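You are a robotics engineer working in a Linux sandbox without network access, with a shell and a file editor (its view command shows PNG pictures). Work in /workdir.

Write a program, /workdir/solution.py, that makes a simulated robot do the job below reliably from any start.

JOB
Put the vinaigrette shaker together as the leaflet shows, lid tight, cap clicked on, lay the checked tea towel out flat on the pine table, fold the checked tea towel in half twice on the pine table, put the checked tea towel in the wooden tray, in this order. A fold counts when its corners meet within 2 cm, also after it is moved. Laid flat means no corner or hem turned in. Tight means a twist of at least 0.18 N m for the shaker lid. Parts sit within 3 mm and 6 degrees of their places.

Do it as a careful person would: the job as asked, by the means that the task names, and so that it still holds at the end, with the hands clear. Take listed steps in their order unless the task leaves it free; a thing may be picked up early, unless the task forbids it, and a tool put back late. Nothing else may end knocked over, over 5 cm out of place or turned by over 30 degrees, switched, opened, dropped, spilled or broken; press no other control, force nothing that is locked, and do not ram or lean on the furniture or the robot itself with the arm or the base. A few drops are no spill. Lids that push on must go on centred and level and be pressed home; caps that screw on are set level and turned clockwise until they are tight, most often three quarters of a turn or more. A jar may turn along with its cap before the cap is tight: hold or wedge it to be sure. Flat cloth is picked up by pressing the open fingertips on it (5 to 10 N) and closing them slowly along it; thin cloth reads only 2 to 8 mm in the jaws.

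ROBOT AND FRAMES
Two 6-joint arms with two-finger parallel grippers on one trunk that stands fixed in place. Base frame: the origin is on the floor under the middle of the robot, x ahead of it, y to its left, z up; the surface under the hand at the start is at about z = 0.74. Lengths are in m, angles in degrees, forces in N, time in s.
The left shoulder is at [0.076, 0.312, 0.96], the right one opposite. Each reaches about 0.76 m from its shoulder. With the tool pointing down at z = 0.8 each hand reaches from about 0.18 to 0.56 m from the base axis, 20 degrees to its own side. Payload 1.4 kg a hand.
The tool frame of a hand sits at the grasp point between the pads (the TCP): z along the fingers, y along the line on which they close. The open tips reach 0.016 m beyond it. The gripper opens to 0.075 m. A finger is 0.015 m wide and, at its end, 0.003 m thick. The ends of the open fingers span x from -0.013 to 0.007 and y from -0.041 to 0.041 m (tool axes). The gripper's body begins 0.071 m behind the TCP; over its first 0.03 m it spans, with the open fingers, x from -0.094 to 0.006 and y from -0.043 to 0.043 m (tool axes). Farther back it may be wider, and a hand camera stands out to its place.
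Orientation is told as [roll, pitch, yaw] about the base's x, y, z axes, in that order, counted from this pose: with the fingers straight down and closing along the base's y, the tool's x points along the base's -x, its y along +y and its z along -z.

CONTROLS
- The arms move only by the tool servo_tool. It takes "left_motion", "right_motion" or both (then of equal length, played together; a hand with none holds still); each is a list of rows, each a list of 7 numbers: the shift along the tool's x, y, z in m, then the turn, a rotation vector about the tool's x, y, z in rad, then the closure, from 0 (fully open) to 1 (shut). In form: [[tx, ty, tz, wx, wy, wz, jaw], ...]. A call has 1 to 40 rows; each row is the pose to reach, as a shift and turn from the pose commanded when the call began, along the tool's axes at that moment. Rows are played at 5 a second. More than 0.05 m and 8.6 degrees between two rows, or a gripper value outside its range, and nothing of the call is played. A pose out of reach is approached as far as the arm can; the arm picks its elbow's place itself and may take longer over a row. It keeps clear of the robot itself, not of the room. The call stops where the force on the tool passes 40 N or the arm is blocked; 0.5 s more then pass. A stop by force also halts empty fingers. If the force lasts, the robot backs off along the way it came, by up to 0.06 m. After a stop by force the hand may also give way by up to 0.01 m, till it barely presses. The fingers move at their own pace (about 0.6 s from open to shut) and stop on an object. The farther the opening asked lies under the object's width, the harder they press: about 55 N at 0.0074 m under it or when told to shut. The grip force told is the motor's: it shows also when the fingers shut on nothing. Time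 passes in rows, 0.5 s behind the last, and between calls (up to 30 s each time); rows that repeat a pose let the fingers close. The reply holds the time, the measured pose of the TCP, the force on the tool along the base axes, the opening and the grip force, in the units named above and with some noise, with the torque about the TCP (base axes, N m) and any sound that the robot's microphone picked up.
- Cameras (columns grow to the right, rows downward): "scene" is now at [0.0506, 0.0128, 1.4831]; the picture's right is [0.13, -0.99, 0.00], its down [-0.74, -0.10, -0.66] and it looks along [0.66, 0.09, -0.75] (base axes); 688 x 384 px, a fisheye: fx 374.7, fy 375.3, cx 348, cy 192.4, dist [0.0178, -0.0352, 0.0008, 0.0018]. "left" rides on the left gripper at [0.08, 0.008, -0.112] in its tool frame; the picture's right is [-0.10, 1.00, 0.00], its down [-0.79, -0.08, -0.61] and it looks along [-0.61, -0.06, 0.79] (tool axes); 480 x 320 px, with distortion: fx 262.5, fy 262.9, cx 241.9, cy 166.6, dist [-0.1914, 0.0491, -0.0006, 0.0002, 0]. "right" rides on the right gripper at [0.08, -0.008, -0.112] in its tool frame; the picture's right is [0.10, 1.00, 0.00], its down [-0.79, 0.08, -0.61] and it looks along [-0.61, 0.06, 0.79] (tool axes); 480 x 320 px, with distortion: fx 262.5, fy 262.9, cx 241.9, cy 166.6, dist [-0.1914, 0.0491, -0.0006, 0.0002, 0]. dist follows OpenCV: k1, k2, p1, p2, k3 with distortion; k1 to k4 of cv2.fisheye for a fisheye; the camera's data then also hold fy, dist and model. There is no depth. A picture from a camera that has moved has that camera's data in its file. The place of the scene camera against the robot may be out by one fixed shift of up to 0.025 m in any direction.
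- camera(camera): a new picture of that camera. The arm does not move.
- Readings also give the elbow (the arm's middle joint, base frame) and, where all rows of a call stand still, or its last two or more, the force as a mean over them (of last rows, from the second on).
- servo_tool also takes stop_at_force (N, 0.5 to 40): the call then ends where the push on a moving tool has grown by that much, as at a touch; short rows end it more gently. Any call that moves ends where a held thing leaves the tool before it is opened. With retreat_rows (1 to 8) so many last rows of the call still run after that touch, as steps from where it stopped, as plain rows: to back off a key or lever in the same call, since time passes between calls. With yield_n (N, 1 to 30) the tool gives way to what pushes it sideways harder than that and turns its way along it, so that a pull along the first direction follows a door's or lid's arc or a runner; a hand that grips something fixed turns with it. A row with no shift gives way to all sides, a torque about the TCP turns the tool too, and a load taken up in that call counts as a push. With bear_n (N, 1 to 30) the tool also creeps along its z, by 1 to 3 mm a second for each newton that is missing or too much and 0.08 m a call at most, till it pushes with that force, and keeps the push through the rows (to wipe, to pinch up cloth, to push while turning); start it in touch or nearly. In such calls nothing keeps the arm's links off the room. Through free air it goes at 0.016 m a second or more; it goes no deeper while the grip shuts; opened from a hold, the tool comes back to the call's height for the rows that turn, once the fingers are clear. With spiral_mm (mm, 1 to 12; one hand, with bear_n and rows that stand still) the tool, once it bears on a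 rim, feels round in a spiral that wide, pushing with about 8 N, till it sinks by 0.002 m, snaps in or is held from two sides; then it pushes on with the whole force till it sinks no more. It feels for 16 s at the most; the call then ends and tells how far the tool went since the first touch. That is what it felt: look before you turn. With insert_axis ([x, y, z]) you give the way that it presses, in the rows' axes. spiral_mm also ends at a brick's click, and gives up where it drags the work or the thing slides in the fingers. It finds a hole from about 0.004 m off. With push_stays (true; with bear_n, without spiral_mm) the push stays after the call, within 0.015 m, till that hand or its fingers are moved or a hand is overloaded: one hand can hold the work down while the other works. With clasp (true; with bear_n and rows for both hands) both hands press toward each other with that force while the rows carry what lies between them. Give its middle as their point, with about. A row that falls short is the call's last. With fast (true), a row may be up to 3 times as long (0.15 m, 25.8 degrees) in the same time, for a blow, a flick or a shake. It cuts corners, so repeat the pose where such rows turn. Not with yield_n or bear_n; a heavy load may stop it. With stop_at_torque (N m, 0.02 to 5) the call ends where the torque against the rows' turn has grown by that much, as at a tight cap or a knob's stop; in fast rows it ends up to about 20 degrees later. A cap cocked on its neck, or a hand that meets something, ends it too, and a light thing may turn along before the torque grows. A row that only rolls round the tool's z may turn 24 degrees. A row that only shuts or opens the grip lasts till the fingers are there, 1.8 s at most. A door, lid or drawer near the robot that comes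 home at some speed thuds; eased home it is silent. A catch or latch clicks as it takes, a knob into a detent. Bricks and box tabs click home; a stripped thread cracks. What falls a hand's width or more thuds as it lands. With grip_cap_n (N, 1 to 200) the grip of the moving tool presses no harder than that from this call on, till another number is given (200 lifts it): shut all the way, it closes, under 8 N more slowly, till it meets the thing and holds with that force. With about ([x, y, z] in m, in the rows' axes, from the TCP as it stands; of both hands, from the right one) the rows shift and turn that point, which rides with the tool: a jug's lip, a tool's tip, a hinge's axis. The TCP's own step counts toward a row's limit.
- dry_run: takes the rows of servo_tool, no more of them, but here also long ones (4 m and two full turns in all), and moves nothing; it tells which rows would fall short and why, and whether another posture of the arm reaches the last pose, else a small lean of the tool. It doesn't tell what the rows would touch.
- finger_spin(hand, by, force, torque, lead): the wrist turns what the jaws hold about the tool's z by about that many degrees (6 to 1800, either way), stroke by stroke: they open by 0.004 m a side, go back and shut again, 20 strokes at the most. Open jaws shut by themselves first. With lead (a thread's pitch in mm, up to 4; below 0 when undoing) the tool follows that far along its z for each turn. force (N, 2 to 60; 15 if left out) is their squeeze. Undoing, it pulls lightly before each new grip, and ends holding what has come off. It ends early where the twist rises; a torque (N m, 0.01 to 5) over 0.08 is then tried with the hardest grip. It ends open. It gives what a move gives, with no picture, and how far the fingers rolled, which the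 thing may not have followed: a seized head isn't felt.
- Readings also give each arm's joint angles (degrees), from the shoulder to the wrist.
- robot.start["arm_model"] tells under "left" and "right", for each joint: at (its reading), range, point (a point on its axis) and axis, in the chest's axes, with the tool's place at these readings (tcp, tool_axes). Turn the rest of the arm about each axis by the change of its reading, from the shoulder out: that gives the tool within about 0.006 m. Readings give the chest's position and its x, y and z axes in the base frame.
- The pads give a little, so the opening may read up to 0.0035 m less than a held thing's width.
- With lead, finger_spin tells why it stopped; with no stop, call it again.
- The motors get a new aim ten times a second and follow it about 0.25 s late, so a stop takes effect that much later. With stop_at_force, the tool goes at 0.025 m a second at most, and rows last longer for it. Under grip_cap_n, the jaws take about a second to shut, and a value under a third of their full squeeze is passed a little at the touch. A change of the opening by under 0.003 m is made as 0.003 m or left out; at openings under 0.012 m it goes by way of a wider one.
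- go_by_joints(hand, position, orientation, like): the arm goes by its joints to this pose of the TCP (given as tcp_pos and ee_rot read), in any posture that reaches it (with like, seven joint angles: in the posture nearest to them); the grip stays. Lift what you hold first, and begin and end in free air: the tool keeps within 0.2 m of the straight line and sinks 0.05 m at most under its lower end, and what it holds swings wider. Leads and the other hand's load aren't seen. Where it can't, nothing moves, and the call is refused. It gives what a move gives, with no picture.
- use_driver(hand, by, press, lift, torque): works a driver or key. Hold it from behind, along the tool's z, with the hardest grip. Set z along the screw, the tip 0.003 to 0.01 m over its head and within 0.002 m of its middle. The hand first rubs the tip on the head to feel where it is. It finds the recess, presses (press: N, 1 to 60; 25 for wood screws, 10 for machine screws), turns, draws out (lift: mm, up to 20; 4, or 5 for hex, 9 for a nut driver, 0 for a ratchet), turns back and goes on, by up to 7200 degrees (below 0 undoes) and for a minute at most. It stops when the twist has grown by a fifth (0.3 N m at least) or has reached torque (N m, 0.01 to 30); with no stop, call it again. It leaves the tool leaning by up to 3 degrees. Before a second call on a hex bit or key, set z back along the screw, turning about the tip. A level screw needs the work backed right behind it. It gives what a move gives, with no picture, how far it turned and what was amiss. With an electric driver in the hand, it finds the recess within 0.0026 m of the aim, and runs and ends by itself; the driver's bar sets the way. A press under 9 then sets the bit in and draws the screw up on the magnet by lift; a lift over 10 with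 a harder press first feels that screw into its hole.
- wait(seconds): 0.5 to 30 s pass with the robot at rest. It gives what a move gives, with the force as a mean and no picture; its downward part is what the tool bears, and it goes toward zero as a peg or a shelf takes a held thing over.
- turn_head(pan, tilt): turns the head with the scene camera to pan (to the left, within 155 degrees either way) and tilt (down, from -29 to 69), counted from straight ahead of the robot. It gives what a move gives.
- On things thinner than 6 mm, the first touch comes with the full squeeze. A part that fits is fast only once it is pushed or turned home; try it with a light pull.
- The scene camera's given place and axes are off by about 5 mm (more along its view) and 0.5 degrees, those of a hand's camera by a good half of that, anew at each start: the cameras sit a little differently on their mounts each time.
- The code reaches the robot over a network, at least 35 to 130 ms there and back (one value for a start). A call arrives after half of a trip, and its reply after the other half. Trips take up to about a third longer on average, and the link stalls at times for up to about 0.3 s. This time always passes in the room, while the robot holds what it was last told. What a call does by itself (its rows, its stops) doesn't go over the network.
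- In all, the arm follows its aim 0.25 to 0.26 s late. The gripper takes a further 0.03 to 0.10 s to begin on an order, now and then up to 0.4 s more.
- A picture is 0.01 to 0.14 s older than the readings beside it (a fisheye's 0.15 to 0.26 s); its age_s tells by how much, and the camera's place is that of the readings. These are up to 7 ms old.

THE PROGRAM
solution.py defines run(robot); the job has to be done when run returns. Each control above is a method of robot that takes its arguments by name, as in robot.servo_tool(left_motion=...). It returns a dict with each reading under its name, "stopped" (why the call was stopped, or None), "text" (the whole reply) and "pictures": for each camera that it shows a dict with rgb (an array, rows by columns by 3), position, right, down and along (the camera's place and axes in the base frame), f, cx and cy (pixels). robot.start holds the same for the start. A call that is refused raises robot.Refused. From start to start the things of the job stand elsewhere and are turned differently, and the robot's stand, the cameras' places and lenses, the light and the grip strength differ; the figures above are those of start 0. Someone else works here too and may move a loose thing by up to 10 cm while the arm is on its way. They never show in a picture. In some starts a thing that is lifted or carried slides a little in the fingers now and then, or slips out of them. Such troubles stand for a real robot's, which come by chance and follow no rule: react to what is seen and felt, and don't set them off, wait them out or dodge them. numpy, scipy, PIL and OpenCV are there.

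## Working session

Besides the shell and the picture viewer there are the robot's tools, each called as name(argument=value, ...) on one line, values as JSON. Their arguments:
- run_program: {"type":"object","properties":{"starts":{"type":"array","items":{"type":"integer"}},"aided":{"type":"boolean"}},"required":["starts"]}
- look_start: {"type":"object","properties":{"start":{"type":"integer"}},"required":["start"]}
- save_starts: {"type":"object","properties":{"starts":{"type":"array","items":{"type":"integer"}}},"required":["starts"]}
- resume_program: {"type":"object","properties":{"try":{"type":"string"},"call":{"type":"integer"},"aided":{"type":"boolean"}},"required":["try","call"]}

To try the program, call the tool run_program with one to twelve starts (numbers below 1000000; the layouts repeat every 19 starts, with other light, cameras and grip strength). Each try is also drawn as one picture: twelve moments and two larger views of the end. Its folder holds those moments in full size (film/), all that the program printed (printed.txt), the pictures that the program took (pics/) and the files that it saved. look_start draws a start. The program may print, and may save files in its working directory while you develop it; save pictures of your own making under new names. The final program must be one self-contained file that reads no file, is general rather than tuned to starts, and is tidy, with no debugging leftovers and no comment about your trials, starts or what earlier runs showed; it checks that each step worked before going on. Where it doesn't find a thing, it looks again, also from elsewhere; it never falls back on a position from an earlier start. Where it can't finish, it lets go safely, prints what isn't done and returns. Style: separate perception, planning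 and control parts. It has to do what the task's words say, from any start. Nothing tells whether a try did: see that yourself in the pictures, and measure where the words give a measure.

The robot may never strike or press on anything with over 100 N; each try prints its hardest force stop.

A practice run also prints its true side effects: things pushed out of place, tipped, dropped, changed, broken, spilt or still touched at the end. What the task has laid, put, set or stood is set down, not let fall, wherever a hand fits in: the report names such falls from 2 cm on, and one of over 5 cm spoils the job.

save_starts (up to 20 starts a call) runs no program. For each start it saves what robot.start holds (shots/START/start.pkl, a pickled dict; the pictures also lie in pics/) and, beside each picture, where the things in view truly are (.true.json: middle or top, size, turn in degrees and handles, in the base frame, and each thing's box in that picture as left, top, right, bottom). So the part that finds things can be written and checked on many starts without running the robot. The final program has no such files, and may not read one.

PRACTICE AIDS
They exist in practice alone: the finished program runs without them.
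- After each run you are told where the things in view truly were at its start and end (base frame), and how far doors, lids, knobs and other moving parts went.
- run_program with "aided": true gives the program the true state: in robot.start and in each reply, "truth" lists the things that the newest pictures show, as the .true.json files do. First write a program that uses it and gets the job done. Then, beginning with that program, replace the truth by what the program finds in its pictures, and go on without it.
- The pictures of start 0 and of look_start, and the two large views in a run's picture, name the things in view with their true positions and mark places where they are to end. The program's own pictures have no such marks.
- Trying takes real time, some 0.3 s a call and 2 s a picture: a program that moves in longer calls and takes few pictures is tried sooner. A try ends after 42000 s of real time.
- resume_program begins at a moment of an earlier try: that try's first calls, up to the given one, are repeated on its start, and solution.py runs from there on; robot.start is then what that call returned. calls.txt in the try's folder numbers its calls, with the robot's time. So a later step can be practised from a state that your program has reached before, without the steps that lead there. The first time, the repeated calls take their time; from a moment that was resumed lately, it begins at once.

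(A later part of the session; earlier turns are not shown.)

```bash
cd /workdir/dev; cat src/62_folds.py; cat src/70_run.py
```

```text
class FirstFold(ClothHandler):
    """Halves the towel by lifting it along its middle, so that both halves hang, and laying it down again."""

    WAY, PULL, GAP = 84, 2.5, 0.043

    def take_middle(self, sheet, arm):
        """Pinches the middle of a long hem, and again if that leaves one half of it longer."""
        aside = 0
        for leeway in (0.007, 0.008, 0.012):
            inwards, sags = self.press_ridges(sheet, {arm: Ridge(vec(-arm.side * sheet.size[0] / 2, aside), 90 - 90 * arm.side)}, self.GAP)
            pressing = {arm: arm.target.raised(-0.004)}
            self.pinch(inwards, sags)
            imbalance = sheet.imbalance(self.glance(arm, fingertips(arm)), fingertips(arm))
            trace("balance", arm.name, mm(imbalance), arm.opening, level=0)  #DBG
            if abs(imbalance) < leeway and arm.opening < 0.006:
                return
            self.press(pressing, 7)
            self.smooth_out({arm: arm.target}, self.GAP)
            aside += 0.3 * imbalance
        raise Trouble("the towel is not to be taken at its middle")

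    def lift(self, height):
        starts = {arm: station_of(arm) for arm in self.rig.arms}
        across = unit(at_height(starts[self.rig.left].point - starts[self.rig.right].point, 0))
        for level, pace in ((0.03, 0.008), (height, 0.02)):
            self.carry({arm: [replace(start, point=at_height(start.point, TABLE + level + self.grips[arm].sag))]
                        for arm, start in starts.items()}, pace, hold=0, push={arm: across * arm.side * self.PULL for arm in starts})

    def lay(self, span, drop):
        """Lays both hanging halves out toward the board. The fingers point back at them, which makes up for the bend that the layers go through."""
        low, high = lane(self.layout)
        crease, along = vec(0.42, min(low + 0.39, high - 0.06, 0.06), TABLE), heading(self.WAY)
        stations = laying(drop, 0.09, 0.015)
        outward = {arm: heading(self.WAY + 90 * arm.side) for arm in self.rig.arms}
        ways = {arm: [self.grips[arm].station(crease + way * span / 2 + along * ahead + UP * height, bearing(-way), -along * 40)
                      for ahead, height in stations] for arm, way in outward.items()}
        push = {arm: way * self.PULL for arm, way in outward.items()}
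        self.carry({arm: way[:1] for arm, way in ways.items()}, 0.02, hold=5, push=push)
        spy("hanging")  #DBG
        self.carry({arm: way[1:] for arm, way in ways.items()}, 0.012, push=push)
        spy("down"); trace("lay1", fold_truth(0, True))  #DBG

    def leave_crease(self):
        """Lets go of the crease and wipes it over."""
        arms = self.rig.arms
        self.rig.relax(*arms)
        self.grips.clear()
        self.work_jaws({arm: arm.target for arm in arms}, 0.02, rows=4)
        self.carry({arm: [replace(station_of(arm), point=station_of(arm).point + heading(self.WAY) * 0.05)] for arm in arms}, 0.012)
        self.release(*arms, gap=0.02)
        park(self.rig)

    def fold(self, sheet):
        """Folds the flat sheet and returns the halved one."""
        for arm in self.rig.arms:
            self.take_middle(sheet, arm)
        span, drop = norm((fingertips(self.rig.left) - fingertips(self.rig.right))[:2]), sheet.half(1) - 0.022
        self.lift(drop + 0.045)
        self.lay(span, drop)
        self.leave_crease()
        return self.checked(0, HALVED, "the corners of the first fold do not meet")


class SecondFold(ClothHandler):
    """Halves the towel again: hangs it by its near end, lays the far end down and brings the held end over it.

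    A pinch from above would shift the two loose layers against each other, so the right hand takes them by their faces.
    """

    RUCK, BITE, FLAP = 0.115, 0.01, 0.02
    GATHERS, SCOOP_GAP = (0.02, 0.016, 0.016), 0.034
    PINCH_GAP, PINCHED, PINCH_INSET = 0.04, 0.044, 0.014
    TRAY_ROOM, PULL = 0.15, 2
    TILT, SETTLING = 0.013, vec(0.008, 0)

    def __init__(self, rig, layout, parts, phase=None):
        super().__init__(rig, layout, parts, phase)
        self.spots, self.tilt = {}, self.TILT

    def raise_ruck(self, sheet, gather):
        """Gathers a ruck across the sheet, near its end and clear of the tray. Returns the place of its mouth, if it opens."""
        (left, right), along = self.rig.arms, self.RUCK - sheet.size[0] / 2
        self.press_ridges(sheet, {right: Ridge(vec(along, -sheet.size[1] / 2), 90, 0.025, 13, 6),
                                  left: Ridge(vec(along, sheet.size[1] / 2), -90, 0.016, 10)}, 0.074)
        corner = sheet.corner(-1, -1).tip
        shift = vec(np.clip(0.23 - corner[0], 0.006, 0.03), max(lane(self.layout)[0] + 0.13 - corner[1], 0), 0)
        self.work_jaws({arm: arm.target.shifted(shift) for arm in self.rig.arms}, 0.074 - gather, rows=4 + round(norm(shift) / 0.008))
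        guess = at_height(fingertips(right) - heading(sheet.yaw + 90) * 0.025, TABLE)
        self.rig.straight({right: right.pose.raised(0.008)}, pace=0.006, hold=0)
        self.rig.straight({right: right.target.shifted(UP * 0.028 - heading(sheet.yaw + 90) * 0.02)}, pace=0.012, hold=3, gap=WIDEST)
        return find_mouth(self.rig.look(right), guess, sheet.yaw)

    def flap(self, yaw):
        """How far the corner that the right hand has reached under stands out from its fingertips: along the hems and across."""
        tips = fingertips(self.rig.right)
        cloth = self.glance(self.rig.right, tips)
        corner = cloth.tip_toward(heading(yaw + 205), tips, 0.1)
        if corner is None:
            raise Trouble("the towel is not where it was")
        trace("flap", mm(cloth.raised(corner.tip, tips[2] - 0.004) - tips), near_truth(tips, 0.1))  #DBG
        return rotation(-UP * yaw)[:2] @ (tips - cloth.raised(corner.tip, tips[2] - 0.004))

    def reach_under(self, mouth, yaw):
        """Slides a fingertip over the table into the ruck, aslant so that it does not dig in. Returns how high the table read."""
        right, along, across = self.rig.right, heading(yaw), heading(yaw + 90)
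        start = scooping(mouth + along * 0.006 - across * 0.012, yaw, self.SCOOP_GAP)
        self.rig.straight({right: start.shifted(UP * 0.03 - across * 0.01)}, hold=0)
        sag = self.press_on({right: start}, self.SCOOP_GAP, 4.5, 0.003)[right]
        astray = (right.pose.p - start.p) @ along
        trace("landed", mm(right.pose.p - start.p), right.force)  #DBG
        spy("mouth", right)  #DBG
        way = heading(yaw + 118 + np.clip(astray / 0.0003, -12, 18))
        for step, push in ((0, 0.8 * way - 2 * UP), (0.027, 1.5 * (way - UP))):
            self.rig.straight({right: right.pose.shifted(way * step / (way @ across))}, pace=0.005, least=2, push={right: push},
                              free=False, stop_at_force=15)
            trace("skim", mm(right.pose.p - start.p), right.force)  #DBG
        spy("in", right)  #DBG
        return sag

    def run_to_corners(self, mouth, sag, yaw):
        """Runs the finger along under the hems to their corners, and shuts the hand."""
        right, along, across = self.rig.right, heading(yaw), heading(yaw + 90)
        places = [mouth + across * inside - along * back + UP * (sag + height)
                  for inside, back, height in ((0.021, 0.016, 0.002), (0.023, self.RUCK - 0.045, 0.005))]
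        self.rig.straight({right: scooping(places[0], yaw, self.SCOOP_GAP)}, pace=0.005, hold=0, free=False)
        self.rig.straight({right: scooping(places[1], yaw, 0.018)}, pace=0.005, gap=0.018, hold=3)
        for _ in range(3):
            if (rest := self.flap(yaw)[0] - self.FLAP) < 0.005:
                break
            self.rig.straight({right: right.target.shifted((0.1 * across - along) * min(rest, 0.025))}, pace=0.005, hold=3)
        self.work_jaws({right: right.target.shifted(-right.target.R[:, 1] * 0.004)}, 0, rows=4)
        self.grips[right] = Grip(station_of(right), yaw, sag)

    def holds_both(self, yaw):
        """Lifts the corners a little, and tells whether no layer stays behind on the table."""
        right, pose = self.rig.right, self.rig.right.target
        self.rig.straight({right: pose.shifted(rotation(UP * yaw) @ vec(0.015, 0.01, 0.04))}, pace=0.01, hold=3)
        behind = self.flap(yaw)[1]
        trace("both?", mm(behind), right.opening, mm(np.sort(C()[:, 2] - TABLE)), level=0)  #DBG
        self.rig.straight({right: pose}, pace=0.01)
        return behind < 0.028

    def slip_out(self, yaw):
        right = self.rig.right
        self.grips.pop(right, None)
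        self.work_jaws({right: right.target.raised(0.003)}, 0.014, rows=3)
        self.rig.straight({right: right.target.shifted(heading(yaw - 90) * 0.04 + UP * 0.009)}, pace=0.006, hold=0)

    def pinch_crease(self, corner, yaw):
        """Takes the near end of the first crease with the left hand."""
        left = self.rig.left
        inside = heading(yaw) * (self.PINCHED - self.PINCH_GAP / 2) - heading(yaw + 90) * self.PINCH_INSET
        pose = plan_ridge(left, corner + inside, yaw - 90, self.room, self.PINCH_GAP, 10, 22)
        if pose is None:
            raise Trouble("the towel's edge is out of reach")
        self.rig.straight({left: overhead(left, pose, pose.p[2] + 0.065)}, hold=3, gap=WIDEST)
        seen = self.glance(left, corner).corner_toward(heading(yaw + 135), corner, 0.06)
        if seen is None:
            raise Trouble("the towel is not where it was")
        sags = self.press_on({left: pose.shifted(seen.tip - corner)}, self.PINCH_GAP, 9)
        self.level([left], self.PINCH_GAP)
        self.pinch({left: yaw}, sags)

    def sweep(self, corner, yaw, way, pace, hold=3):
        """Takes the held edge along a way of (distance from a corner, height, slope at which the cloth leaves it).

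        While the cloth hangs, the left hand is higher by the `tilt`, which sets the slant of the crease.
        If the edge turns out too taut, that hand keeps closer from then on.
        """
        (left, right), along, across = self.rig.arms, heading(yaw), heading(yaw + 90)
        ways = {left: [], right: []}
        for (ahead, height, slope), arm in itertools.product(way, ways):
            inward = rotation(across * slope) @ along
            point = corner + along * ahead + UP * height + inward * self.spots[arm][0] + across * self.spots[arm][1]
            station = self.grips[arm].station(point + UP * self.tilt * slope / 90 * (arm is left), yaw)
            ways[arm].append(station.toward(Station(station.point, yaw - 90, heading(yaw + 85) * 70), slope / 90 * (arm is right)))
        self.carry(ways, pace, hold=hold, push={arm: across * arm.side * self.PULL for arm in ways})
        tension = (right.force - left.force) @ across / 2
        self.spots[left] -= vec(0, np.clip(0.005 * (tension - self.PULL - 1), 0, 0.015))
        trace("tension", round(tension, 1), mm(self.spots[left]), mm((fingertips(left) - fingertips(right)) @ across))  #DBG

    def lay_lower_half(self):
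        """Hangs the towel and lays its far end out. Returns the corner of its loose hems and the bearing of these."""
        low, high = lane(self.layout)
        place = vec(0.31, min(low + self.TRAY_ROOM + 0.03, high - 0.27), TABLE)
        for _ in range(3):
            self.sweep(place, 0, [(-0.04, 0.385, 90)], 0.025, hold=5)
            spy("hanging"); trace("hangs", *uv(0))  #DBG
            self.sweep(place, 0, [(-0.035, 0.347, 90), (0.01, 0.323, 90), (0.12, 0.275, 90), (0.245, 0.18, 90), (0.2, 0.176, 90)], 0.016)
            cloth = self.survey()
            ends = [cloth.corner_toward(heading(way)) for way in (135, -135)]
            trace("lower", [(e.sound, round(e.angle), mm(e.tip - place), near_truth(e.tip)) for e in ends if e])  #DBG
            if all(end and end.sound for end in ends) and abs(norm(ends[0].tip - ends[1].tip) - USUAL_TOWEL[1] / 2) < 0.02:
                return ends[1].tip, bearing(ends[0].tip - ends[1].tip) - 90
        raise Untidy("the towel's far end does not lie down flat")

    def lay_upper_half(self, corner, yaw, rise):
        """Lays the held end on the other. Returns the two lower corners, and how far the held ones are from where they should be."""
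        right, axes, way = self.rig.right, rotation(UP * yaw), folding_over(rise, self.SETTLING[0])
        for _ in range(2):
            self.sweep(corner, yaw, way, 0.012)
            held = fingertips(right) - axes @ vec(self.spots[right], 0)
            lower = self.glance(right, held).step(held, yaw)
            miss = ((held - lower.mean(0)) @ axes)[:2] - self.SETTLING
            trace("over", terse(mm((rise, self.tilt)), mm(miss), mm((lower[1] - lower[0]) @ axes)[:2], "drag", mm((lower.mean(0) - corner) @ axes)[:2]), fold_truth(yaw), level=0); keep("over", held, yaw)  #DBG
            if abs(miss[0]) < 0.005:
                break
            corner, way = corner - axes[:, 0] * np.clip(miss[0], -0.018, 0.018), way[-2:]
        return lower, miss

    def double_over(self, corner, yaw):
        """Folds the held towel, and again with the crease elsewhere if the corners miss. Returns the lower ones and their hems' bearing."""
        rise, self.tilt = 0.01, self.TILT
        for _ in range(3):
            self.sweep(corner, yaw, [(0, 0.06, 25), (0.04, 0.16, 90), (0.04, 0.27, 90)], 0.02, hold=0)
            corner, yaw = self.lay_lower_half()
            lower, miss = self.lay_upper_half(corner, yaw, rise)
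            if norm(rotation(UP * yaw) @ vec(miss, 0) + lower.mean(0) - lower).max() < 0.015:
                break
            rise, self.tilt = rise + np.clip(0.7 * miss[0], -0.012, 0.016), self.tilt + np.clip(0.6 * miss[1], -0.008, 0.008)
        return lower, yaw

    def leave_end(self, yaw):
        """The left hand opens toward the edge, so that its ridge unfolds, and the right one slips out sideways."""
        left, right = self.rig.arms
        self.rig.relax(left, right)
        self.grips.clear()
        self.slip_out(yaw)
        self.work_jaws({left: left.target.shifted(-heading(yaw) * self.PINCH_GAP / 2)}, self.PINCH_GAP, rows=6)
        self.release(left, right, gap=self.PINCH_GAP)
        park(self.rig)

    def take_corners(self, sheet, mouth):
        """Takes the two near corners with the right hand, by way of a ruck's mouth. Tells whether it has both."""
        left, right = self.rig.arms
        self.run_to_corners(mouth, self.reach_under(mouth, sheet.yaw), sheet.yaw)
        self.rig.relax(left)
        self.rig.straight({left: left.target.raised(0.04)}, pace=0.012, hold=0)
        if right.opening > self.EMPTY:
            self.spots = {right: (self.flap(sheet.yaw)[0], self.BITE), left: vec(self.PINCHED, 2 * sheet.half(1) - self.PINCH_INSET)}
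            if self.holds_both(sheet.yaw):
                return True
        self.slip_out(sheet.yaw)
        return False

    def take_end(self, sheet):
        """Takes the near end with both hands. Returns the place of its loose corners and the bearing of their hems."""
        left = self.rig.left
        for gather in self.GATHERS:
            mouth, axes = self.raise_ruck(sheet, gather), rotation(UP * sheet.yaw)
            if mouth is not None and self.take_corners(sheet, mouth):
                self.pinch_crease(at_height(fingertips(left), TABLE) + axes @ vec(0.015 - self.RUCK, 0.016, 0), sheet.yaw)
                mark(f"held{ncall()}", self); keep("spots", list(self.spots.values()), sheet.yaw)  #DBG
                return at_height(fingertips(left), TABLE) - axes @ vec(self.PINCH_GAP / 2, self.spots[left][1], 0), sheet.yaw
            trace("TROUBLE not both", mouth is None, level=0)  #DBG
            self.rig.relax(left)
            self.release(*self.rig.arms, gap=WIDEST)
            park(self.rig)
            sheet = self.checked(0, HALVED, "the first fold has come apart")
        raise Untidy("the towel's corners are not to be taken together")

    def fold(self, sheet):
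        """Folds the halved sheet and returns the quartered one, with its axis running from the corners to the new crease."""
        lower, yaw = self.double_over(*self.take_end(sheet))
        self.leave_end(yaw)
        sheet = self.checked(yaw, QUARTERED, "the second fold is askew", 2.2)
        self.check_corners(sheet, "the corners of the second fold do not meet", lower)
        return sheet


def repeated(rig, step, recover, tries):
    """Does a step, and after a setback recovers and begins it again."""
    while tries and rig.has_time(-700):
        try:
            return step()
        except SETBACKS as trouble:
            report(trouble)
            recover()
            tries -= 1
    raise GaveUp("a step keeps failing")


def stages(rig):
    """Does the job, and yields the name of each stage as it is begun."""
    yield STAGES[0]
    layout, views = repeated(rig, lambda: calibrate(rig), lambda: withdraw(rig), 3)
    shaker = ShakerJob(rig, layout, views)
    PARTS[0] = shaker.parts  #DBG
    for step in shaker.steps():
        checkpoint(step.__name__, rig, (layout, shaker.parts))  #DBG
        repeated(rig, step, shaker.free_hands, 6)
    withdraw(rig)
    rig.look(); trace("shaker", round(rig.time), truths("lid", "cap"), level=0)  #DBG
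    spreader = Spreader(rig, layout, shaker.parts.values())
    for attempt in itertools.count():
        yield STAGES[1]
        sheet = spreader.spread(anew=attempt > 0)
        first, second, stower = (kind(rig, layout, shaker.parts.values(), sheet.phase) for kind in (FirstFold, SecondFold, Stower))
        set_layers()  #DBG
        trace("flat", round(rig.time), terse(mm(C()[:, 2] - TABLE), *sides()[1:8:2]), level=0)  #DBG
        with contextlib.suppress(*SETBACKS):
            yield STAGES[2]
            sheet = second.persist(second.fold, first.persist(first.fold, sheet, OPEN), HALVED)
            yield STAGES[3]
            stower.persist(stower.stow, sheet, QUARTERED)
            break
    yield STAGES[4]
    repeated(rig, stower.restore_board, stower.free_hands, 2)


STAGES = ("put the shaker together", "lay the towel out flat", "fold the towel twice", "put the towel in the tray",
          "see that the board is in its place")


def run(robot):
    rig, stage = Rig(robot), STAGES[0]
    try:
        for stage in stages(rig):
            print(f"Next: {stage}.")
    except GaveUp as reason:
        print(f"Stopped, as {reason}. Not done: {'; '.join(STAGES[STAGES.index(stage):])}.")
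    else:
        print("The job is done.")
    finally:
        withdraw(rig)
```

```bash
cd /workdir/dev; cat a2.py; cat src/32_cloth_planning.py | sed -n 148,365p
```

```text
import re,glob,sys,numpy as np
for f in sorted(g for p in sys.argv[1:] for g in glob.glob(f'../runs/{p}*/trace.txt')):
    out=[f.split('/')[2]]
    for l in open(f):
        w=l.split()
        if len(w)<2: continue
        if w[1]=='laid':
            o=float(w[4]); c=np.array([float(x) for x in re.findall(r'-?\d\.\d*',l.split('top')[1])[1:]]).reshape(4,3)
            sd=np.linalg.norm(c-np.roll(c,-1,0),axis=1); df=np.round((np.array([.495,.35,.495,.35])-sd)*1000).astype(int)
            out.append(f"<{w[0][1:-1]}: {o} {df.max()}>")
        elif w[1]=='pass': out.append(w[3][0]+('A' if w[2]=='1' else 'B')+(w[4] if len(w)>4 else ''))
        elif w[1]=='patted': out.append('p')
        elif w[1]=='shown': out.append('show')
        elif w[1]=='hang' and out[-1]=='show': out.append('lay')
        elif w[1]=='TROUBLE': out.append('T')
        elif w[1]=='flat': out.append('FLAT')
    print(' '.join(out)[:1200],'\n')
    """The point on the table, or on the board where that lies within a margin."""
    return at_height(point, TABLE + BOARD_HEIGHT * (layout.board.distance(point) < margin))


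def plan_pinch(arms, arm, point, yaws, room, gap):
    """A pose with both fingertips level on a point, at one of the yaws, a list of (cost, yaw); or None."""
    options, point = [], footing(room.layout, point)
    for (cost, yaw), pitch in itertools.product(yaws, (0, 8, -8, 16, -16, 24, -24, 32, -32, 40, -40)):
        pose = tips_at(point, tool_axes(yaw, pitch))
        cost += abs(pitch) / 24 + (pitch / 24) ** 2 + awkwardness(arm, pose, room, gap, sink=PRESS_DEPTH)
        if cost < math.inf:
            spare = min(arm_gap(arms, {arm: each}) for each in (pose, pose.raised(0.04)))
            options.append((cost + 8 * max(1 - spare / 0.04, 0) if spare > 0.005 else math.inf, pose))
    return best(options)


def astride(corner, facing=None):
    """The yaws at which the fingers stand on either side of a corner; by choice with the camera
    over the cloth if `facing` is true, and on the other side if it is false."""
    inward = bearing(corner.inward)
    return [(abs(turn) / 12 + 6 * (facing is not None and facing != (side == 180)), inward + side + turn)
            for side in (0, 180) for turn in (0, 15, -15, 30, -30, 45, -45)]


def first_corners(cloth):
    """Where to take a heap, in the order of how likely each place is one of the towel's own corners."""
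    if not len(cloth.contour):
        return []
    corners = sorted(cloth.corners, key=lambda corner: (not corner.sound, corner.angle > 105, abs(corner.angle - 90) if corner.sound else -corner.tip[0]))
    tips = [replace(tip, inward=heading(way + 180)) for way in (0, -90, 90, 180) if (tip := cloth.tip_toward(heading(way)))]
    lies_ahead = np.ptp(cloth.contour[:, 0]) > np.ptp(cloth.contour[:, 1])
    return [corner for corner in corners if corner.sound] + tips[:int(lies_ahead)] + corners + tips


def upper_half(cloth, left, right):
    """Which half lies on top when the towel trails toward the robot, doubled between corners at these two points.

    It is the one whose stripes show in the middle: 1 if its corner lies to the left, -1 to the right, 0 if unsure.
    """
    way = bearing(left - right)
    checks = (cloth.checks - (left + right)[:2] / 2) @ np.array([heading(way)[:2], heading(way + 90)[:2]]).T
    checks = checks[(abs(checks[:, 0]) < 0.13) & (checks[:, 1] < 0.08)]
    pairs = cKDTree(checks).query_pairs(1.3 * CHECK, output_type="ndarray")
    slants = np.angle((checks[pairs[:, 1]] - checks[pairs[:, 0]]) @ (1, 1j), deg=True) % 180
    families = [slants[abs(slants - middle) < 30] for middle in (45, 135)]
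    if min(map(len, families)) < 4:
        return 0
    skew = 180 - sum(map(np.median, families))
    trace("upper", skew)  #DBG
    return int(np.sign(skew)) if abs(skew) > 4 else 0


def third_corner(cloth, held, upper):
    """The corner of the upper half when the towel is doubled between two hands at {arm: point}.

    Returns the arm that a short hem joins to it, and the corner; None if it does not show.
    """
    options, span = [], norm(np.subtract(*held.values()))
    for corner, (arm, other) in itertools.product(cloth.corners, itertools.permutations(held)):
        if arm.side != -upper and min(span - 0.18, 0.38) < norm(corner.tip - held[other]) < 0.49 and 0.18 < norm(corner.tip - held[arm]) < 0.36:
            run = len(cloth.run_to(corner).points)
            trace("third", arm.name, round(corner.angle), corner.sound, run, near_truth(corner.tip, 0.03))  #DBG
            options.append((-run if run >= (4 if upper else 15) else math.inf, (arm, corner)))
    return best(options)


def plan_landing(arms, arm, station, onward, room):
    """The station, leant so that both fingertips stand level on the table and can go on by a shift."""
    pose = plan_pinch(arms, arm, station.point + onward, [(abs(turn) / 8, station.yaw + turn) for turn in (0, 15, -15, 30, -30)], room, 0.05)
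    if pose is None:
        return station
    return Station(station.point, station.yaw + wrap(yaw_of(pose) - station.yaw), lean_of(pose))


def plan_setting_down(layout, stations):
    """The ways on which hands at {arm: Station} draw a towel to the middle of the bare pine."""
    middle, points = np.mean(lane(layout)), [station.point for station in stations.values()]
    half = min(norm(points[0] - points[-1]) / 2, 0.2)
    asides = (half, half) if len(points) > 1 else (-0.08, 0.1)
    return {arm: [replace(station, point=at_height(station.point, max(station.point[2], TABLE + 0.12)))]
            + [Station(vec(x, middle + arm.side * aside, TABLE + height), np.clip(station.yaw, -70, 70), UPRIGHT)
               for x, aside, height in zip((0.34, 0.46), asides, (0.3, 0.08))] for arm, station in stations.items()}


@dataclass
class Ridge:
    """Where a hand gathers a sheet along its edge: at a spot counted from the middle, and `inset` in from there at the
    bearing `inward` from the sheet's axis. The fingers point `pitch` degrees, give or take `leeway`, into the cloth."""
    spot: np.ndarray
    inward: float
    inset: float = 0.012
    pitch: float = 0
    leeway: float = 22


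def plan_ridge(arm, point, inward, room, gap, pitch, leeway):
    """A pose that gathers the cloth along a hem, with the fingers pointing about `pitch` into the cloth; or None."""
    for turns in ((0,), (5, -5), (10, -10)):
        poses = [(lean * side, tips_at(footing(room.layout, point), tool_axes(inward + turn + 90 - 90 * side, lean)))
                 for turn, side, lean in itertools.product(turns, (1, -1), range(-42, 43, 3))]
        if choice := best((((lean - pitch) / leeway) ** 2 + 0.5 * awkwardness(arm, pose, room, gap, sink=PRESS_DEPTH), pose)
                          for lean, pose in poses):
            return choice
    return None


def hovering(arm, pose):
    """The pose over another from which the hand's camera has a good view of what lies about the fingertips' place."""
    averted = max(-pose.R[2, 0], 0)
    swung = pose.turned(rotation(pose.R[:, 1] * 24 * averted), pose.to_base(Chain.WRIST)).shifted(vec(0, 0.04 * averted * arm.side, 0))
    return overhead(arm, swung, pose.p[2] + 0.065)


def plan_look(arm, point, inward, room):
    """A pose in which the hand's camera is right over a corner of the cloth, by choice with its gripper off the bearing `inward`."""
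    options = []
    for yaw, pitch, height in itertools.product(range(-180, 180, 15), (26, 20, 14), (0.21, 0.24)):
        axes = tool_axes(yaw, -pitch)
        pose = Pose(point + rotation(axes[:, 1] * (pitch - 26)) @ UP * height - axes @ arm.mount.p, axes)
        options.append((awkwardness(arm, pose, room, WIDEST) - pitch / 12 + height / 0.05 - min(abs(wrap(yaw - inward)), 90) / 45, pose))
    if best(options) is None:
        raise Trouble("the towel's corners are out of reach")
    return best(options)


def any_yaw(arm, point):
    return [(abs(turn) / 45, arm.outward(point) + turn) for turn in range(-90, 91, 15)]


def plan_stroke(arms, arm, corner, room, gap):
    """The poses of fingertips that start on the cloth and turn a raised corner outward and down; or None."""
    for last in (0.012, 0.02):
        end = corner.tip + corner.inward * last
        if pose := plan_pinch(arms, arm, end, any_yaw(arm, end), room, gap):
            arc = (0.06, 0), (0.058, 0.005), (0.046, 0.006), (0.037, 0.014), (0.027, 0.018), (last + 0.005, 0.014), (last, 0.007), (last, 0)
            return [pose.shifted(footing(room.layout, corner.tip + corner.inward * inside, 0.02 if height else 0.008)
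                                 - footing(room.layout, end) + UP * height) for inside, height in arc]
    return None


def plan_slide(arms, start, goal, thickness, room):
    """Slides a flat thing from one Slab to another with shut fingers. Returns the arm and its poses.

    The fingers press on the line along which the table's friction acts, so that the thing turns without being twisted.
    """
    turn, size = wrap(goal.yaw - start.yaw) + 1e-6, vec(start.size)
    shift = (goal.centre - start.centre + 1e-5) @ (1, 1j) / (np.exp(1j * math.radians(turn)) - 1)
    moves = [(shift * (np.exp(1j * math.radians(angle)) - 1), angle) for angle in np.linspace(0, turn, 7)]
    slabs = [Slab(start.centre + (move.real, move.imag), start.yaw + angle, size) for move, angle in moves]
    course = start.axes @ (-shift.imag, shift.real) * math.radians(turn)
    spots = np.array(list(itertools.product(np.linspace(-1, 1, 7), repeat=2))) * (size / 2 - 0.028)
    costs = abs(cross2(spots, unit(course)) - (0.27 * norm(size)) ** 2 * math.radians(turn) / norm(course)) / 0.015 - spots @ unit(course) / 0.04
    arm, options = arms[int(start.centre[1] < 0.15)], []
    for index, pitch, swing in itertools.product(np.argsort(costs)[:16], (0, 14, 28), (0, 40, -40, 80, -80)):
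        poses = [tips_at(point, tool_axes(swing + slab.yaw - slabs[3].yaw, pitch, arm.outward(point)))
                 for slab in slabs for point in [slab.at(*spots[index], TABLE + thickness)]]
        cost = max(awkwardness(arm, pose, room, 0.008, sink=PRESS_DEPTH) for pose in poses[::3])
        options.append((cost + costs[index] + pitch / 14, poses))
    if best(options) is None:
        raise Trouble("there is no way to slide it there")
    return arm, best(options)


def giving_way(holder, other, poses):
    """The pose in which a hand keeps its fingertips where they are and leaves the other arm room for its poses."""
    station, postures = station_of(holder), [other.joints_for(pose) for pose in poses]
    fit = least_squares(lambda q: vec(*(vec(strain(holder, q, station), crowding({holder: q, other: each})) for each in postures)),
                        np.clip(holder.goal, Chain.LOW + 2.1, Chain.HIGH - 2.1), bounds=(Chain.LOW + 2, Chain.HIGH - 2),
                        x_scale=10, ftol=1e-3, max_nfev=40)
    return holder.chain.true_pose(fit.x, holder.errors)


def rolled(pose, angle):
    """The pose, tipped about its fingertips so that one finger comes down and the other goes up."""
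    return pose.turned(rotation(unit(np.cross(pose.R[:, 1], UP)) * angle), pose.to_base(TIPS))


def draping(height, tension):
    """How far short of its end a hand is that holds cloth at this height, with the weight of `tension` pulling it back."""
    hanging = math.sqrt(height * height + 2 * height * tension)
    return hanging - tension * math.asinh(hanging / tension)


def lowering(drop, top, drag=0.028):
    """The (distance from the end, height) stations, from the height `top` down, of hands that lay out cloth of the length `drop`.

    They go `drag` farther than the cloth is long, so that it stays taut.
    """
    return [(-drag * math.sqrt(height / drop) - draping(height, 0.4 * (drop - height)), height)
            for height in np.arange(top, 0.025, -0.025)] + [(0, 0.008)]


def laying(drop, run_in, doubt):
    """The same after a glide over `run_in`, through the heights at which the hem may touch, so that the table draws it out."""
    glide = [(-run_in, doubt + 0.03), (-run_in, doubt), (-0.1 * run_in, -doubt)]
    glide = [(ahead - drop, drop + height) for ahead, height in glide]
    return glide + [(max(ahead, glide[-1][0]), height) for ahead, height in lowering(drop, drop - doubt - 0.03)]


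SWING = (0.16, 0.053), (0.098, 0.054), (0.05, 0.053), (0.079, 0.013), (0.075, -0.067), (0.103, -0.134), (0.164, -0.157)


def flinging(drop, short):
    """The same after a swing that drops the hem, `short` of its place, while it points outward."""
    return [(ahead + short - drop, drop + height) for ahead, height in SWING] + lowering(drop, drop + SWING[-1][1] - 0.02)


def scooping(point, yaw, gap):
    """The pose of a right hand that reaches under a hem which runs at the bearing `yaw`, with its lower fingertip on a point.

    The fingers slant along the hem, which keeps the hand's camera off the robot.
    """
    axes = tool_axes(yaw, 45, yaw + 90) @ rotation(vec(0, 18, 0))
    return Pose(point - axes @ (TIPS - vec(0, gap / 2 + 0.002, 0)), axes)


def folding_over(rise, end):
    """The (distance from the lower edge, height, slope) stations of an edge that is laid back over cloth that lies.
```

```bash
cd /workdir/dev; ls ../runs | tail -80 | tr '\n' ' '; cat z4.py | head -60; cat a6.py; cat a7.py
```

```text
109_start159 109_start161 109_start163 109_start164 109_start166 109_start167 110_start159 111_start159 112_start159 113_start159 114_start159 115_start159 116_start159 117_start159 118_start159 119_start159 120_start159 121_start159 122_start159 123_start159 124_start159 125_start159 126_start159 127_start159 128_start159 129_start159 130_start159 131_start159 132_start159 133_start159 134_start159 135_start171 135_start173 135_start175 135_start176 135_start178 135_start179 135_start181 135_start183 135_start184 135_start187 135_start188 135_start189 136_start190 136_start191 136_start192 136_start193 136_start194 136_start197 136_start199 136_start200 136_start201 136_start203 136_start204 136_start205 137_start206 137_start207 137_start208 137_start209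 137_start210 137_start211 137_start212 137_start213 137_start214 137_start215 137_start216 137_start217 138_start159 139_start218 139_start219 139_start220 139_start221 139_start222 139_start223 139_start224 139_start225 139_start226 139_start227 139_start228 139_start229 real_run=run; _repeated=repeated; _print=print; FAILED=[]
def print(s,*a):
    if str(s)[0] in '[r' or str(s).startswith(('Stopped','It may')): _print(s,*a)
def repeated(rig,step,recover,tries):
    if tries<6: return _repeated(rig,step,recover,tries)
    try:
        if not FAILED: _repeated(rig,step,recover,4)
    except Exception: FAILED.append(1); trace('SHAKER FAILED',traceback.format_exc()[-250:],level=0); withdraw(rig)
def body(robot):
    global RNG
    RNG=np.random.default_rng(int(robot.start['pictures']['scene']['rgb'].sum())); real_run(robot)
Rig.PATIENCE=1500; _call=Rig.call; OVER=[]
def call(s,name,**a):
    if s.time>1700 and not OVER: OVER.append(1); raise GaveUp('time')
    return _call(s,name,**a)
Rig.call=call
from env import *
import re,subprocess
res={}
for l in subprocess.run('python3 a4.py',shell=True,capture_output=True,text=True).stdout.splitlines():
    if l.startswith('=='): r=l[3:]
    else: res.setdefault(r,[]).append((int(l.split()[0]),l))
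out=[]
for run in sys.argv[1:]:
  for d in sorted(glob.glob(f'/workdir/runs/{run}_*')):
    r=d.split('/')[-1]; L=load_log(r); ks=[k for k in L['states'] if k.startswith('laid')]
    layout=unplain(pickle.loads(L['states'][ks[0]][1]))[2][0]
    for l in open(d+'/trace.txt'):
        w=l.split()
        if len(w)>2 and w[1]=='landed' and w[2].startswith('[['):
            n=int(w[0][1:-1]); v=[v for v in L['views'] if v.fisheye and v.call<=n][-1]
            out.append((r,n,Cloth(v,layout),np.array(v.truth['checked tea towel']['own_corners']),next((x for m,x in res[r] if m>n),'')))
pickle.dump(out,open('/tmp/landed.pkl','wb'))
print(L.keys(),vars(v).keys())
from env import *
out=pickle.load(open('/tmp/landed.pkl','rb'))
if len(out[0])==5:
    new=[];last=None
    for r,n,cl,c,after in out:
        if r!=last: L=load_log(r,False); last=r; k=[k for k in L['states'] if k.startswith('laid')][0]; S=unplain(pickle.loads(L['states'][k][1]))
        arms=S[0]
        for a in arms: a.read(L['calls'][n-2][2])
        new.append((r,n,cl,c,after,[a.pose.to_base(TIPS) for a in arms],[a.chain.balls(a.q) for a in arms]))
    pickle.dump(new,open('/tmp/landed.pkl','wb')); out=new
rows=[]
for r,n,cl,c,after,held,balls in out:
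    T=[]; sol_dev.trace=lambda *a,**k:T.append(a[1:])
    t=cl.tuck(held,balls); B=held[0][0]<0.4
    rows.append((B,t,f"{r[9:]}:{n} {min(t*1000,999):.0f} "+' '.join(w for w in after.split()[1:] if w[0] not in ('Nn' if B else 'Ff') and not w.endswith('.'))))
for x in sorted(rows): print(x[2].replace(', ',' '))
```

```bash
cd /workdir/dev; python3 a2.py 135 136 137 | grep -v '^$' | sed 's/<[0-9]*: /</g' | cut -c1-330; sed -n 1,92p src/32_cloth_planning.py
```

```text
135_start171 
135_start173 <0.16 320> show lay <0.73 171> show lay <0.82 58> bA90 <0.86 89> bB45 <0.86 48> bA90 <0.84 139> bA45 <0.81 130> bB45 <0.53 252> T <0.53 252> show <0.49 238> show lay <0.7 210> show <0.31 386> show <0.42 232> show <0.31 250> 
135_start175 <0.17 309> show lay <0.9 50> aA90 <0.96 34> p p <0.99 6> FLAT T <0.27 468> T <0.15 467> show <0.25 463> show <0.21 442> show <0.22 459> show lay <0.59 162> 
135_start176 T <0.16 315> show show <0.41 165> show <0.45 200> show show lay <0.85 94> aB45 <0.98 12> <0.98 13> p p <0.97 4> FLAT T T <0.27 477> show <0.44 231> show lay <0.9 80> bB45 <0.77 95> show lay <0.97 9> p p <0.96 5> FLAT 
135_start178 
135_start179 <0.16 319> show lay <0.82 123> bA90 <0.86 130> bB45 <0.84 136> bA45 <0.84 148> bB45 <0.9 66> bA90 <0.93 34> p p <0.91 43> bB45 <0.88 67> show show <0.4 128> show lay <0.93 53> bA45 <0.92 74> p p <0.92 63> bB90 <0.91 54> bA90 <0.9 68> aB45 <0.96 42> p T <0.98 42> aB45 <0.89 51> 
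135_start181 
135_start183 <0.16 319> show <0.45 145> show lay <0.95 30> p p <0.98 11> FLAT T <0.25 470> T <0.15 467> show <0.27 434> show lay <0.87 80> aB90 <0.91 26> bA90 T <0.45 270> show lay <0.93 33> 
135_start184 
135_start187 
135_start188 T T <0.18 324> show lay <0.96 7> p p <0.98 1> FLAT 
135_start189 
136_start190 T <0.16 317> show lay <0.92 85> aA45 <0.96 14> p p <0.97 9> FLAT 
136_start191 T <0.17 322> show lay <0.94 33> aA45 <0.97 5> p p <1.0 1> FLAT T T T T <0.5 482> show lay <0.9 28> aA90 <0.98 17> p p <0.99 1> FLAT T T T T <0.5 482> 
136_start192 T T <0.16 320> show lay <0.91 144> bA45 <0.99 2> p p <1.0 2> FLAT T T <0.48 473> show <0.24 445> show <0.4 204> show lay <0.92 36> aA45 <0.98 16> <0.98 10> p p <0.99 3> aB45 T <0.19 426> 
136_start193 <0.15 323> show lay <0.97 18> p p <0.98 20> aA90 <0.93 34> aB90 <0.81 50> bA45 <0.91 69> bB45 <0.93 30> aA45 <0.93 47> aB90 <0.84 64> show lay <0.9 40> bA90 <0.88 55> aB45 <0.97 11> p p <0.98 4> FLAT 
136_start194 T <0.17 309> show lay <0.96 11> p p <0.98 3> FLAT T T T T <0.49 487> show <0.6 329> show lay <0.94 50> aA90 <0.91 46> aB90 <0.83 78> aA45 <0.95 60> p p <0.96 35> aB45 <0.92 38> 
136_start197 <0.16 315> show lay <0.56 163> show lay <0.77 148> show <0.43 218> show lay <0.82 105> bA90 <0.81 130> bB45 <0.88 106> bA90 <0.84 132> bB45 <0.88 75> bA45 <0.82 85> bB90 <0.8 102> 
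136_start199 T T T T <0.17 316> show <0.36 178> show lay <0.89 45> bA45 <0.86 44> aB90 <0.88 63> aA90 <0.85 76> aB45 <0.91 65> <0.9 63> aB45 <0.89 62> aA90 <0.83 50> show lay <0.74 92> show lay <0.87 36> aA90 <0.89 45> 
136_start200 <0.16 316> show lay <0.97 19> <0.98 8> p p <0.98 6> FLAT T <0.24 485> show <0.51 362> show lay <0.88 109> bA90 <0.91 39> aB90 <0.9 53> aA90 <0.78 126> 
136_start201 <0.16 318> show lay <0.93 52> bA45 T <0.24 321> T <0.24 321> T <0.24 321> T <0.24 321> T <0.24 321> T <0.24 321> T <0.24 321> T <0.24 321> T <0.24 321> T <0.24 321> T <0.24 321> T <0.24 321> T <0.24 321> T <0.24 321> T <0.24 321> T <0.24 321> T <0.24 321> T <0.24 321> T <0.24 321> T <0.24 321> T <0.24 321> T <0.24 3
136_start203 T T T T <0.16 321> show lay <0.53 148> show lay <0.9 24> bA45 <0.88 65> aB90 <0.88 63> bB90 <0.65 106> show show lay <0.7 117> show lay <0.66 204> show lay <0.79 76> show <0.46 273> 
136_start204 <0.16 318> show show lay <0.83 174> show <0.37 255> show lay <0.87 100> aA90 <0.9 35> bB90 <0.81 66> bA90 <0.92 32> aB45 <0.94 25> p p <0.96 21> FLAT T T T <0.96 21> aA90 <0.92 51> T <0.92 51> bA90 <0.95 35> <0.97 32> aB45 <0.97 9> p p <0.99 6> FLAT T <0.26 489> 
136_start205 <0.17 316> show lay <0.88 130> bA45 <0.91 55> aB45 <0.93 71> aB45 <0.91 60> bA45 <0.93 60> bB90 <0.8 68> bA45 T <0.31 295> show <0.43 245> show show <0.38 153> show <0.7 193> show show <0.37 151> show lay <0.91 70> 
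137_start206 <0.17 316> show lay <0.87 94> aA45 <0.9 55> aB45 <0.89 121> aA45 <0.89 48> show lay <0.92 31> <0.9 37> 
137_start207 <0.18 324> show lay <0.98 7> p p <0.99 2> FLAT T <0.27 484> show <0.25 477> show <0.31 453> 
137_start208 T T T T <0.16 321> show lay <0.77 102> show lay <0.84 57> show lay <0.7 170> show show <0.39 95> show lay <0.71 178> 
137_start209 <0.16 317> show lay <0.9 65> bA45 <0.96 32> p p <0.98 28> aB45 <0.93 55> aB45 <0.98 22> p p <0.99 1> FLAT T <0.27 486> 
137_start210 T T T T T <0.17 322> show lay <0.97 10> p p <0.99 3> FLAT 
137_start211 <0.16 320> T <0.16 320> show lay <0.84 62> bA45 <0.97 12> p p <0.99 6> FLAT T T <0.26 492> 
137_start212 <0.15 323> show lay <0.95 55> aB45 <0.95 39> p p <0.96 43> aA45 <0.97 16> p p <0.99 3> aB45 <0.96 39> p p <0.97 23> <0.97 25> p p <0.96 24> show show lay <0.88 62> 
137_start213 <0.17 309> show show lay <0.97 20> <0.97 18> aA45 <0.98 6> p p <0.99 1> FLAT 
137_start214 T T T <0.16 316> show show <0.43 175> T <0.24 306> show <0.27 254> show lay <0.93 40> 
137_start215 <0.16 319> show show <0.38 218> show <0.24 328> show show <0.27 292> show lay <0.82 174> bB45 <0.74 182> show lay <0.94 53> 
137_start216 <0.16 315> show show <0.35 206> show lay <0.96 32> p p <0.98 10> FLAT 
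137_start217 <0.16 319> show lay <0.8 74> bA45 <0.99 6> p T <0.99 6> FLAT T <0.28 481> 


TIPS = vec(-0.001, 0, 0.016)
USUAL_TOWEL, NEAREST_HEM = (0.35, 0.49), 0.235
PRESS_DEPTH = 0.025


def plan_spread(layout):
    """Where the towel is to lie, with a long hem toward the robot: off the tray, and off the board if it can be."""
    options, paper = [], cKDTree(WORKTOP.points(0)[layout.leaflet][:, :2])
    tray, board = (slab.outline(0.02)[0] for slab in (layout.tray, layout.board))
    for y, yaw in itertools.product(np.arange(-0.25, 0.1, 0.005), range(-6, 7, 2)):
        spread = Slab(vec(NEAREST_HEM + USUAL_TOWEL[0] / 2, y), yaw, USUAL_TOWEL)
        wants = (3 * (0.03 - spread.distance(tray).min()), 0.025 - spread.distance(board).min(),
                 0.06 - paper.query(spread.outline(0.03)[0])[0].min())
        options.append((np.square(np.maximum(wants, 0)).sum() + (yaw / 300) ** 2 + (y / 30) ** 2, spread))
    return best(options)


def room_beyond(layout, spread):
    """How far from the middle of its place, away from the robot, the towel may hang without touching the leaflet."""
    paper = (WORKTOP.points(0)[layout.leaflet][:, :2] - spread.centre) @ spread.axes.T
    ahead = paper[abs(paper[:, 1]) < spread.size[1] / 2 + 0.02, 0]
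    return min(ahead.min(initial=1.0) - 0.015, 0.615 - spread.centre[0])


def lane(layout):
    """Between which values of y the pine is bare, from the tray to the board."""
    return layout.tray.corners()[:, 1].max(), layout.board.corners()[:, 1].min()


def tips_at(point, axes):
    """The tool's pose in which the fingertips stand on a point."""
    return Pose(point - axes @ TIPS + UP * 0.007 * abs(axes[2, 0]), axes)


def yaw_of(pose):
    """The yaw that a tool would have if it were swung to point down."""
    return bearing(-(rotation_between(pose.R[:, 2], -UP) @ pose.R[:, 0]))


def lean_of(pose):
    return unit(at_height(pose.R[:, 2], 0)) * angle_between(pose.R[:, 2], -UP)


@dataclass
class Station:
    """Where a hand that carries cloth is to have its fingertips, and its yaw.

    `lean` is the level vector, in degrees, along which it would like to point its fingers.
    """
    point: np.ndarray
    yaw: float
    lean: np.ndarray

    def toward(self, other, share):
        return Station(*(a + (b - a) * share for a, b in zip(vars(self).values(), vars(other).values())))

    @property
    def fingers(self):
        return rotation(np.cross(self.lean, UP)) @ -UP


UPRIGHT = np.zeros(3)


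def station_of(arm):
    """The station of an arm's target. The yaw is counted on from the arm's outward bearing."""
    pose, out = arm.target, arm.outward(arm.target.p)
    return Station(pose.to_base(TIPS), out + wrap(yaw_of(pose) - out), lean_of(pose))


@dataclass
class Grip:
    """How a hand took the cloth: its station, the bearing from there into the cloth, and how high the table read."""
    taken: Station
    inward: float
    sag: float

    def station(self, point, inward, lean=UPRIGHT):
        """The station at a point in which the cloth leaves the fingers as it did, but at the bearing `inward`."""
        turn = wrap(inward - self.inward)
        return Station(point + UP * self.sag, self.taken.yaw + turn, rotation(UP * turn) @ self.taken.lean + lean)


def subdivided(ways):
    """The ways, {arm: [Station]}, from where the arms are and in short steps that they take together."""
    ways = {arm: [station_of(arm)] + way for arm, way in ways.items()}
    counts = np.max([[math.ceil(max(norm(b.point - a.point) / 0.04, abs(b.yaw - a.yaw) / 15, 0.5))
                      for a, b in zip(way, way[1:])] for way in ways.values()], axis=0)
    return {arm: [a.toward(b, k / count) for a, b, count in zip(way, way[1:], counts) for k in range(1, count + 1)]
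            for arm, way in ways.items()}
```

```bash
cd /workdir/dev; cat i3.py; grep -n "def deflection" -A14 src/10_geometry.py; grep -n "def play" -A8 src/10_geometry.py; grep -h " aim " ../runs/139*/trace.txt | wc -l; grep -E " aim |both\?|over|tension" ../runs/139_start226/trace.txt | cut -c1-150
```

```text
from env import *
np.set_printoptions(precision=2,suppress=True,linewidth=200)
def series(r):
    L=load_log(r,False); n,blob=next(iter(L['states'].values())); arms=unplain(pickle.loads(blob))[0]
    out={a.name:[] for a in arms}; Cb={}; seg={a:0 for a in arms}
    for i,(name,args,rep) in enumerate(L['calls'],1):
        if name=='camera' or not rep: continue
        for a in arms:
            q0=a.q.copy(); a.read(rep); m=args.get(a.name+'_motion')
            if a not in Cb: Cb[a]=a.chain.forward(a.q); assert not m
            if not m: continue
            if rep['stopped'] or 'out of reach' in rep['text'] or 'bear_n' in args: Cb[a]=a.chain.forward(a.q); seg[a]+=1; continue
            Cb[a]=Cb[a].then(Pose(vec(m[-1][:3]),rotation(np.degrees(m[-1][3:6]))))
            aim=a.chain.inverse(Cb[a])
            if aim is None: continue
            P,pts,ax=a.chain.frames(a.q); tau=np.cross(ax,P.p-pts)@a.force+ax@a.torque
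            out[a.name].append(vec(i,seg[a],aim-a.q,-tau/a.chain.STIFFNESS,a.q,a.q-q0))
    return {k:np.array(v) for k,v in out.items()}
if __name__=='__main__':
    ims=[]
    for r in sys.argv[1:]:
        for k,S in series(r).items():
            print(r,k,np.bincount(S[:,1].astype(int))); S=S[S[:,1]==0]
            for j in range(6):
                im=np.full((220,220,3),255,np.uint8); 
                for g in range(-5,6): im[110+20*g]=im[:,110+20*g]=220 if g else 120
                for x,y in zip(S[:,8+j],S[:,2+j]): cv2.circle(im,(int(110+20*x),int(110-20*y)),1,(200,0,0),-1)
                ims.append(im)
    show(ims,6,1.0)
222:    def deflection(self, q, force):
223-        """How far the joints' aims have to lead for the tool to push with this force."""
224-        pose, points, axes = self.frames(q)
225-        return np.cross(axes, pose.p - points) @ force / self.STIFFNESS
226-
227-    def play(self, q):
228-        """How far each joint trails its aim by friction. The shoulder's grows with its load."""
229-        pose, points, axes = self.frames(q)
230-        lever = np.cross(points[[2, 3, 5]] - points[1], -UP) @ axes[1]
231-        load = abs(lever @ (10.8, 7.1, 13.0))
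232-        return vec(0.42, 0.33 + 0.11 * load, 0.88, 0.85, 0.7, 0.8)
227:    def play(self, q):
228-        """How far each joint trails its aim by friction. The shoulder's grows with its load."""
229-        pose, points, axes = self.frames(q)
230-        lever = np.cross(points[[2, 3, 5]] - points[1], -UP) @ axes[1]
231-        load = abs(lever @ (10.8, 7.1, 13.0))
232-        return vec(0.42, 0.33 + 0.11 * load, 0.88, 0.85, 0.7, 0.8)
163
[316] aim left [ 0.5 -2.3  3.2 -2.1  0.1  0.4]
[327] aim right [ 0.1 -2.3  5.3 -1.2 -1.5 -0.4]
[377] aim right [-0.1 -1.7  3.1  0.2 -1.   0.5]
[394] aim right [ 1.7  2.7 -6.3  1.8 -0.1 -0.4]
[500] aim left [ 1.1  0.8 -3.7  2.2  1.2  1.5]
[524] aim left [ 1.7 -0.4  0.4  0.2  3.3  0.3]
[612] both? 1 0.0031 [3, 13, 54, 66]
[633] aim right [ 1.7  0.7 -1.8  1.3 -3.2  1.3]
[671] both? -1 0.0025 [3, 13, 64, 75]
[687] aim left [ 1.5  0.8 -1.4  3.3  1.6  0.8]
[687] tension 3.1 [44, 232] 205
[688] tension 5.1 [44, 222] 206
[690] tension 3.3 [44, 220] 206
[692] tension 4.5 [44, 213] 209
[693] over [10 13] [6 16] [-1 1] drag [-6 -3] [[-6 -3] [6 16] [7 17]] z [1 2 26 38] max 43
[694] tension 3.9 [44, 208] 208
[695] over [10 13] [0 12] [-1 1] drag [1 -2] [[-5 -3] [-1 14] [1 15]] z [1 2 25 37] max 40
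[703] aim left [-0.2 -0.5  5.9 -2.2 -0.7  0.8]
[705] aim right [ 1.6 -1.  -0.9  0.   3.1  0.4]
[710] aim right [-0.2  1.4 -5.4  1.9  0.7  0.2]
[737] aim right [-0.5 -0.8 -1.1  1.  -3.  -0.2]
[768] aim right [-0.6 -0.2  3.4 -1.7 -1.4 -0.2]
```

```bash
cd /workdir/dev; python3 - <<'E'
import re
s=open('i3.py').read()
s=s.replace("if a not in Cb: Cb[a]=a.chain.forward(a.q); assert not m","if a not in Cb:\n                b=Arm(a.name,ST); Cb[a]=a.chain.forward(b.q)")
s=s.replace("    out={a.name","    ST=L.get('start'); print(L.keys())\n    out={a.name")
open('i3.py','w').write(s)
E
timeout 100 python3 i3.py 139_start226 2>&1 | tail -8; grep -n "def load_log" -A25 env.py
```

```text
    b=Arm(a.name,ST); Cb[a]=a.chain.forward(b.q)
  File "/tmp/sol_dev.py", line 2127, in __init__
    self.read(start)
    ~~~~~~~~~^^^^^^^
  File "/tmp/sol_dev.py", line 2138, in read
    axes = Rotation.from_euler("xyz", reply[self.name + "_ee_rot"], degrees=True).as_matrix()
                                      ~~~~~^^^^^^^^^^^^^^^^^^^^^^^
TypeError: 'NoneType' object is not subscriptable
```

```bash
cd /workdir/dev; python3 - <<'E'
s=open('i3.py').read()
s=s.replace("b=Arm(a.name,ST); Cb[a]=a.chain.forward(b.q)","Cb[a]=a.chain.forward(a.q); seg[a]+=bool(m)*100; continue").replace("print(L.keys())","")
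open('i3.py','w').write(s)
E
timeout 100 python3 i3.py 139_start226 139_start223 139_start220 2>&1 | tail -8 | cut -c1-300
```

```text
   0   0   0   0   0   0   0   0   0   0   0   0   0   0   0   0   0   0   0   0   0   0   0   0   0   0   0   0   0   0   0   0   0   0   0   0   0   0   0   0   0   0   0   0   0   0   0   0   0
   0   0 242  29  65]
139_start220 left [  0   0   0   0   0   0   0   0   0   0   0   0   0   0   0   0   0   0   0   0   0   0   0   0   0   0   0   0   0   0   0   0   0   0   0   0   0   0   0   0   0   0   0   0   0   0   0   0   0
   0   0   0   0   0   0   0   0   0   0   0   0   0   0   0   0   0   0   0   0   0   0   0   0   0   0   0   0   0   0   0   0   0   0   0   0   0   0   0   0   0   0   0   0   0   0   0   0   0
   0   0 217  17 205]
139_start220 right [  0   0   0   0   0   0   0   0   0   0   0   0   0   0   0   0   0   0   0   0   0   0   0   0   0   0   0   0   0   0   0   0   0   0   0   0   0   0   0   0   0   0   0   0   0   0   0   0   0
   0   0   0   0   0   0   0   0   0   0   0   0   0   0   0   0   0   0   0   0   0   0   0   0   0   0   0   0   0   0   0   0   0   0   0   0   0   0   0   0   0   0   0   0   0   0   0   0   0
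   0   0  47 274]
```

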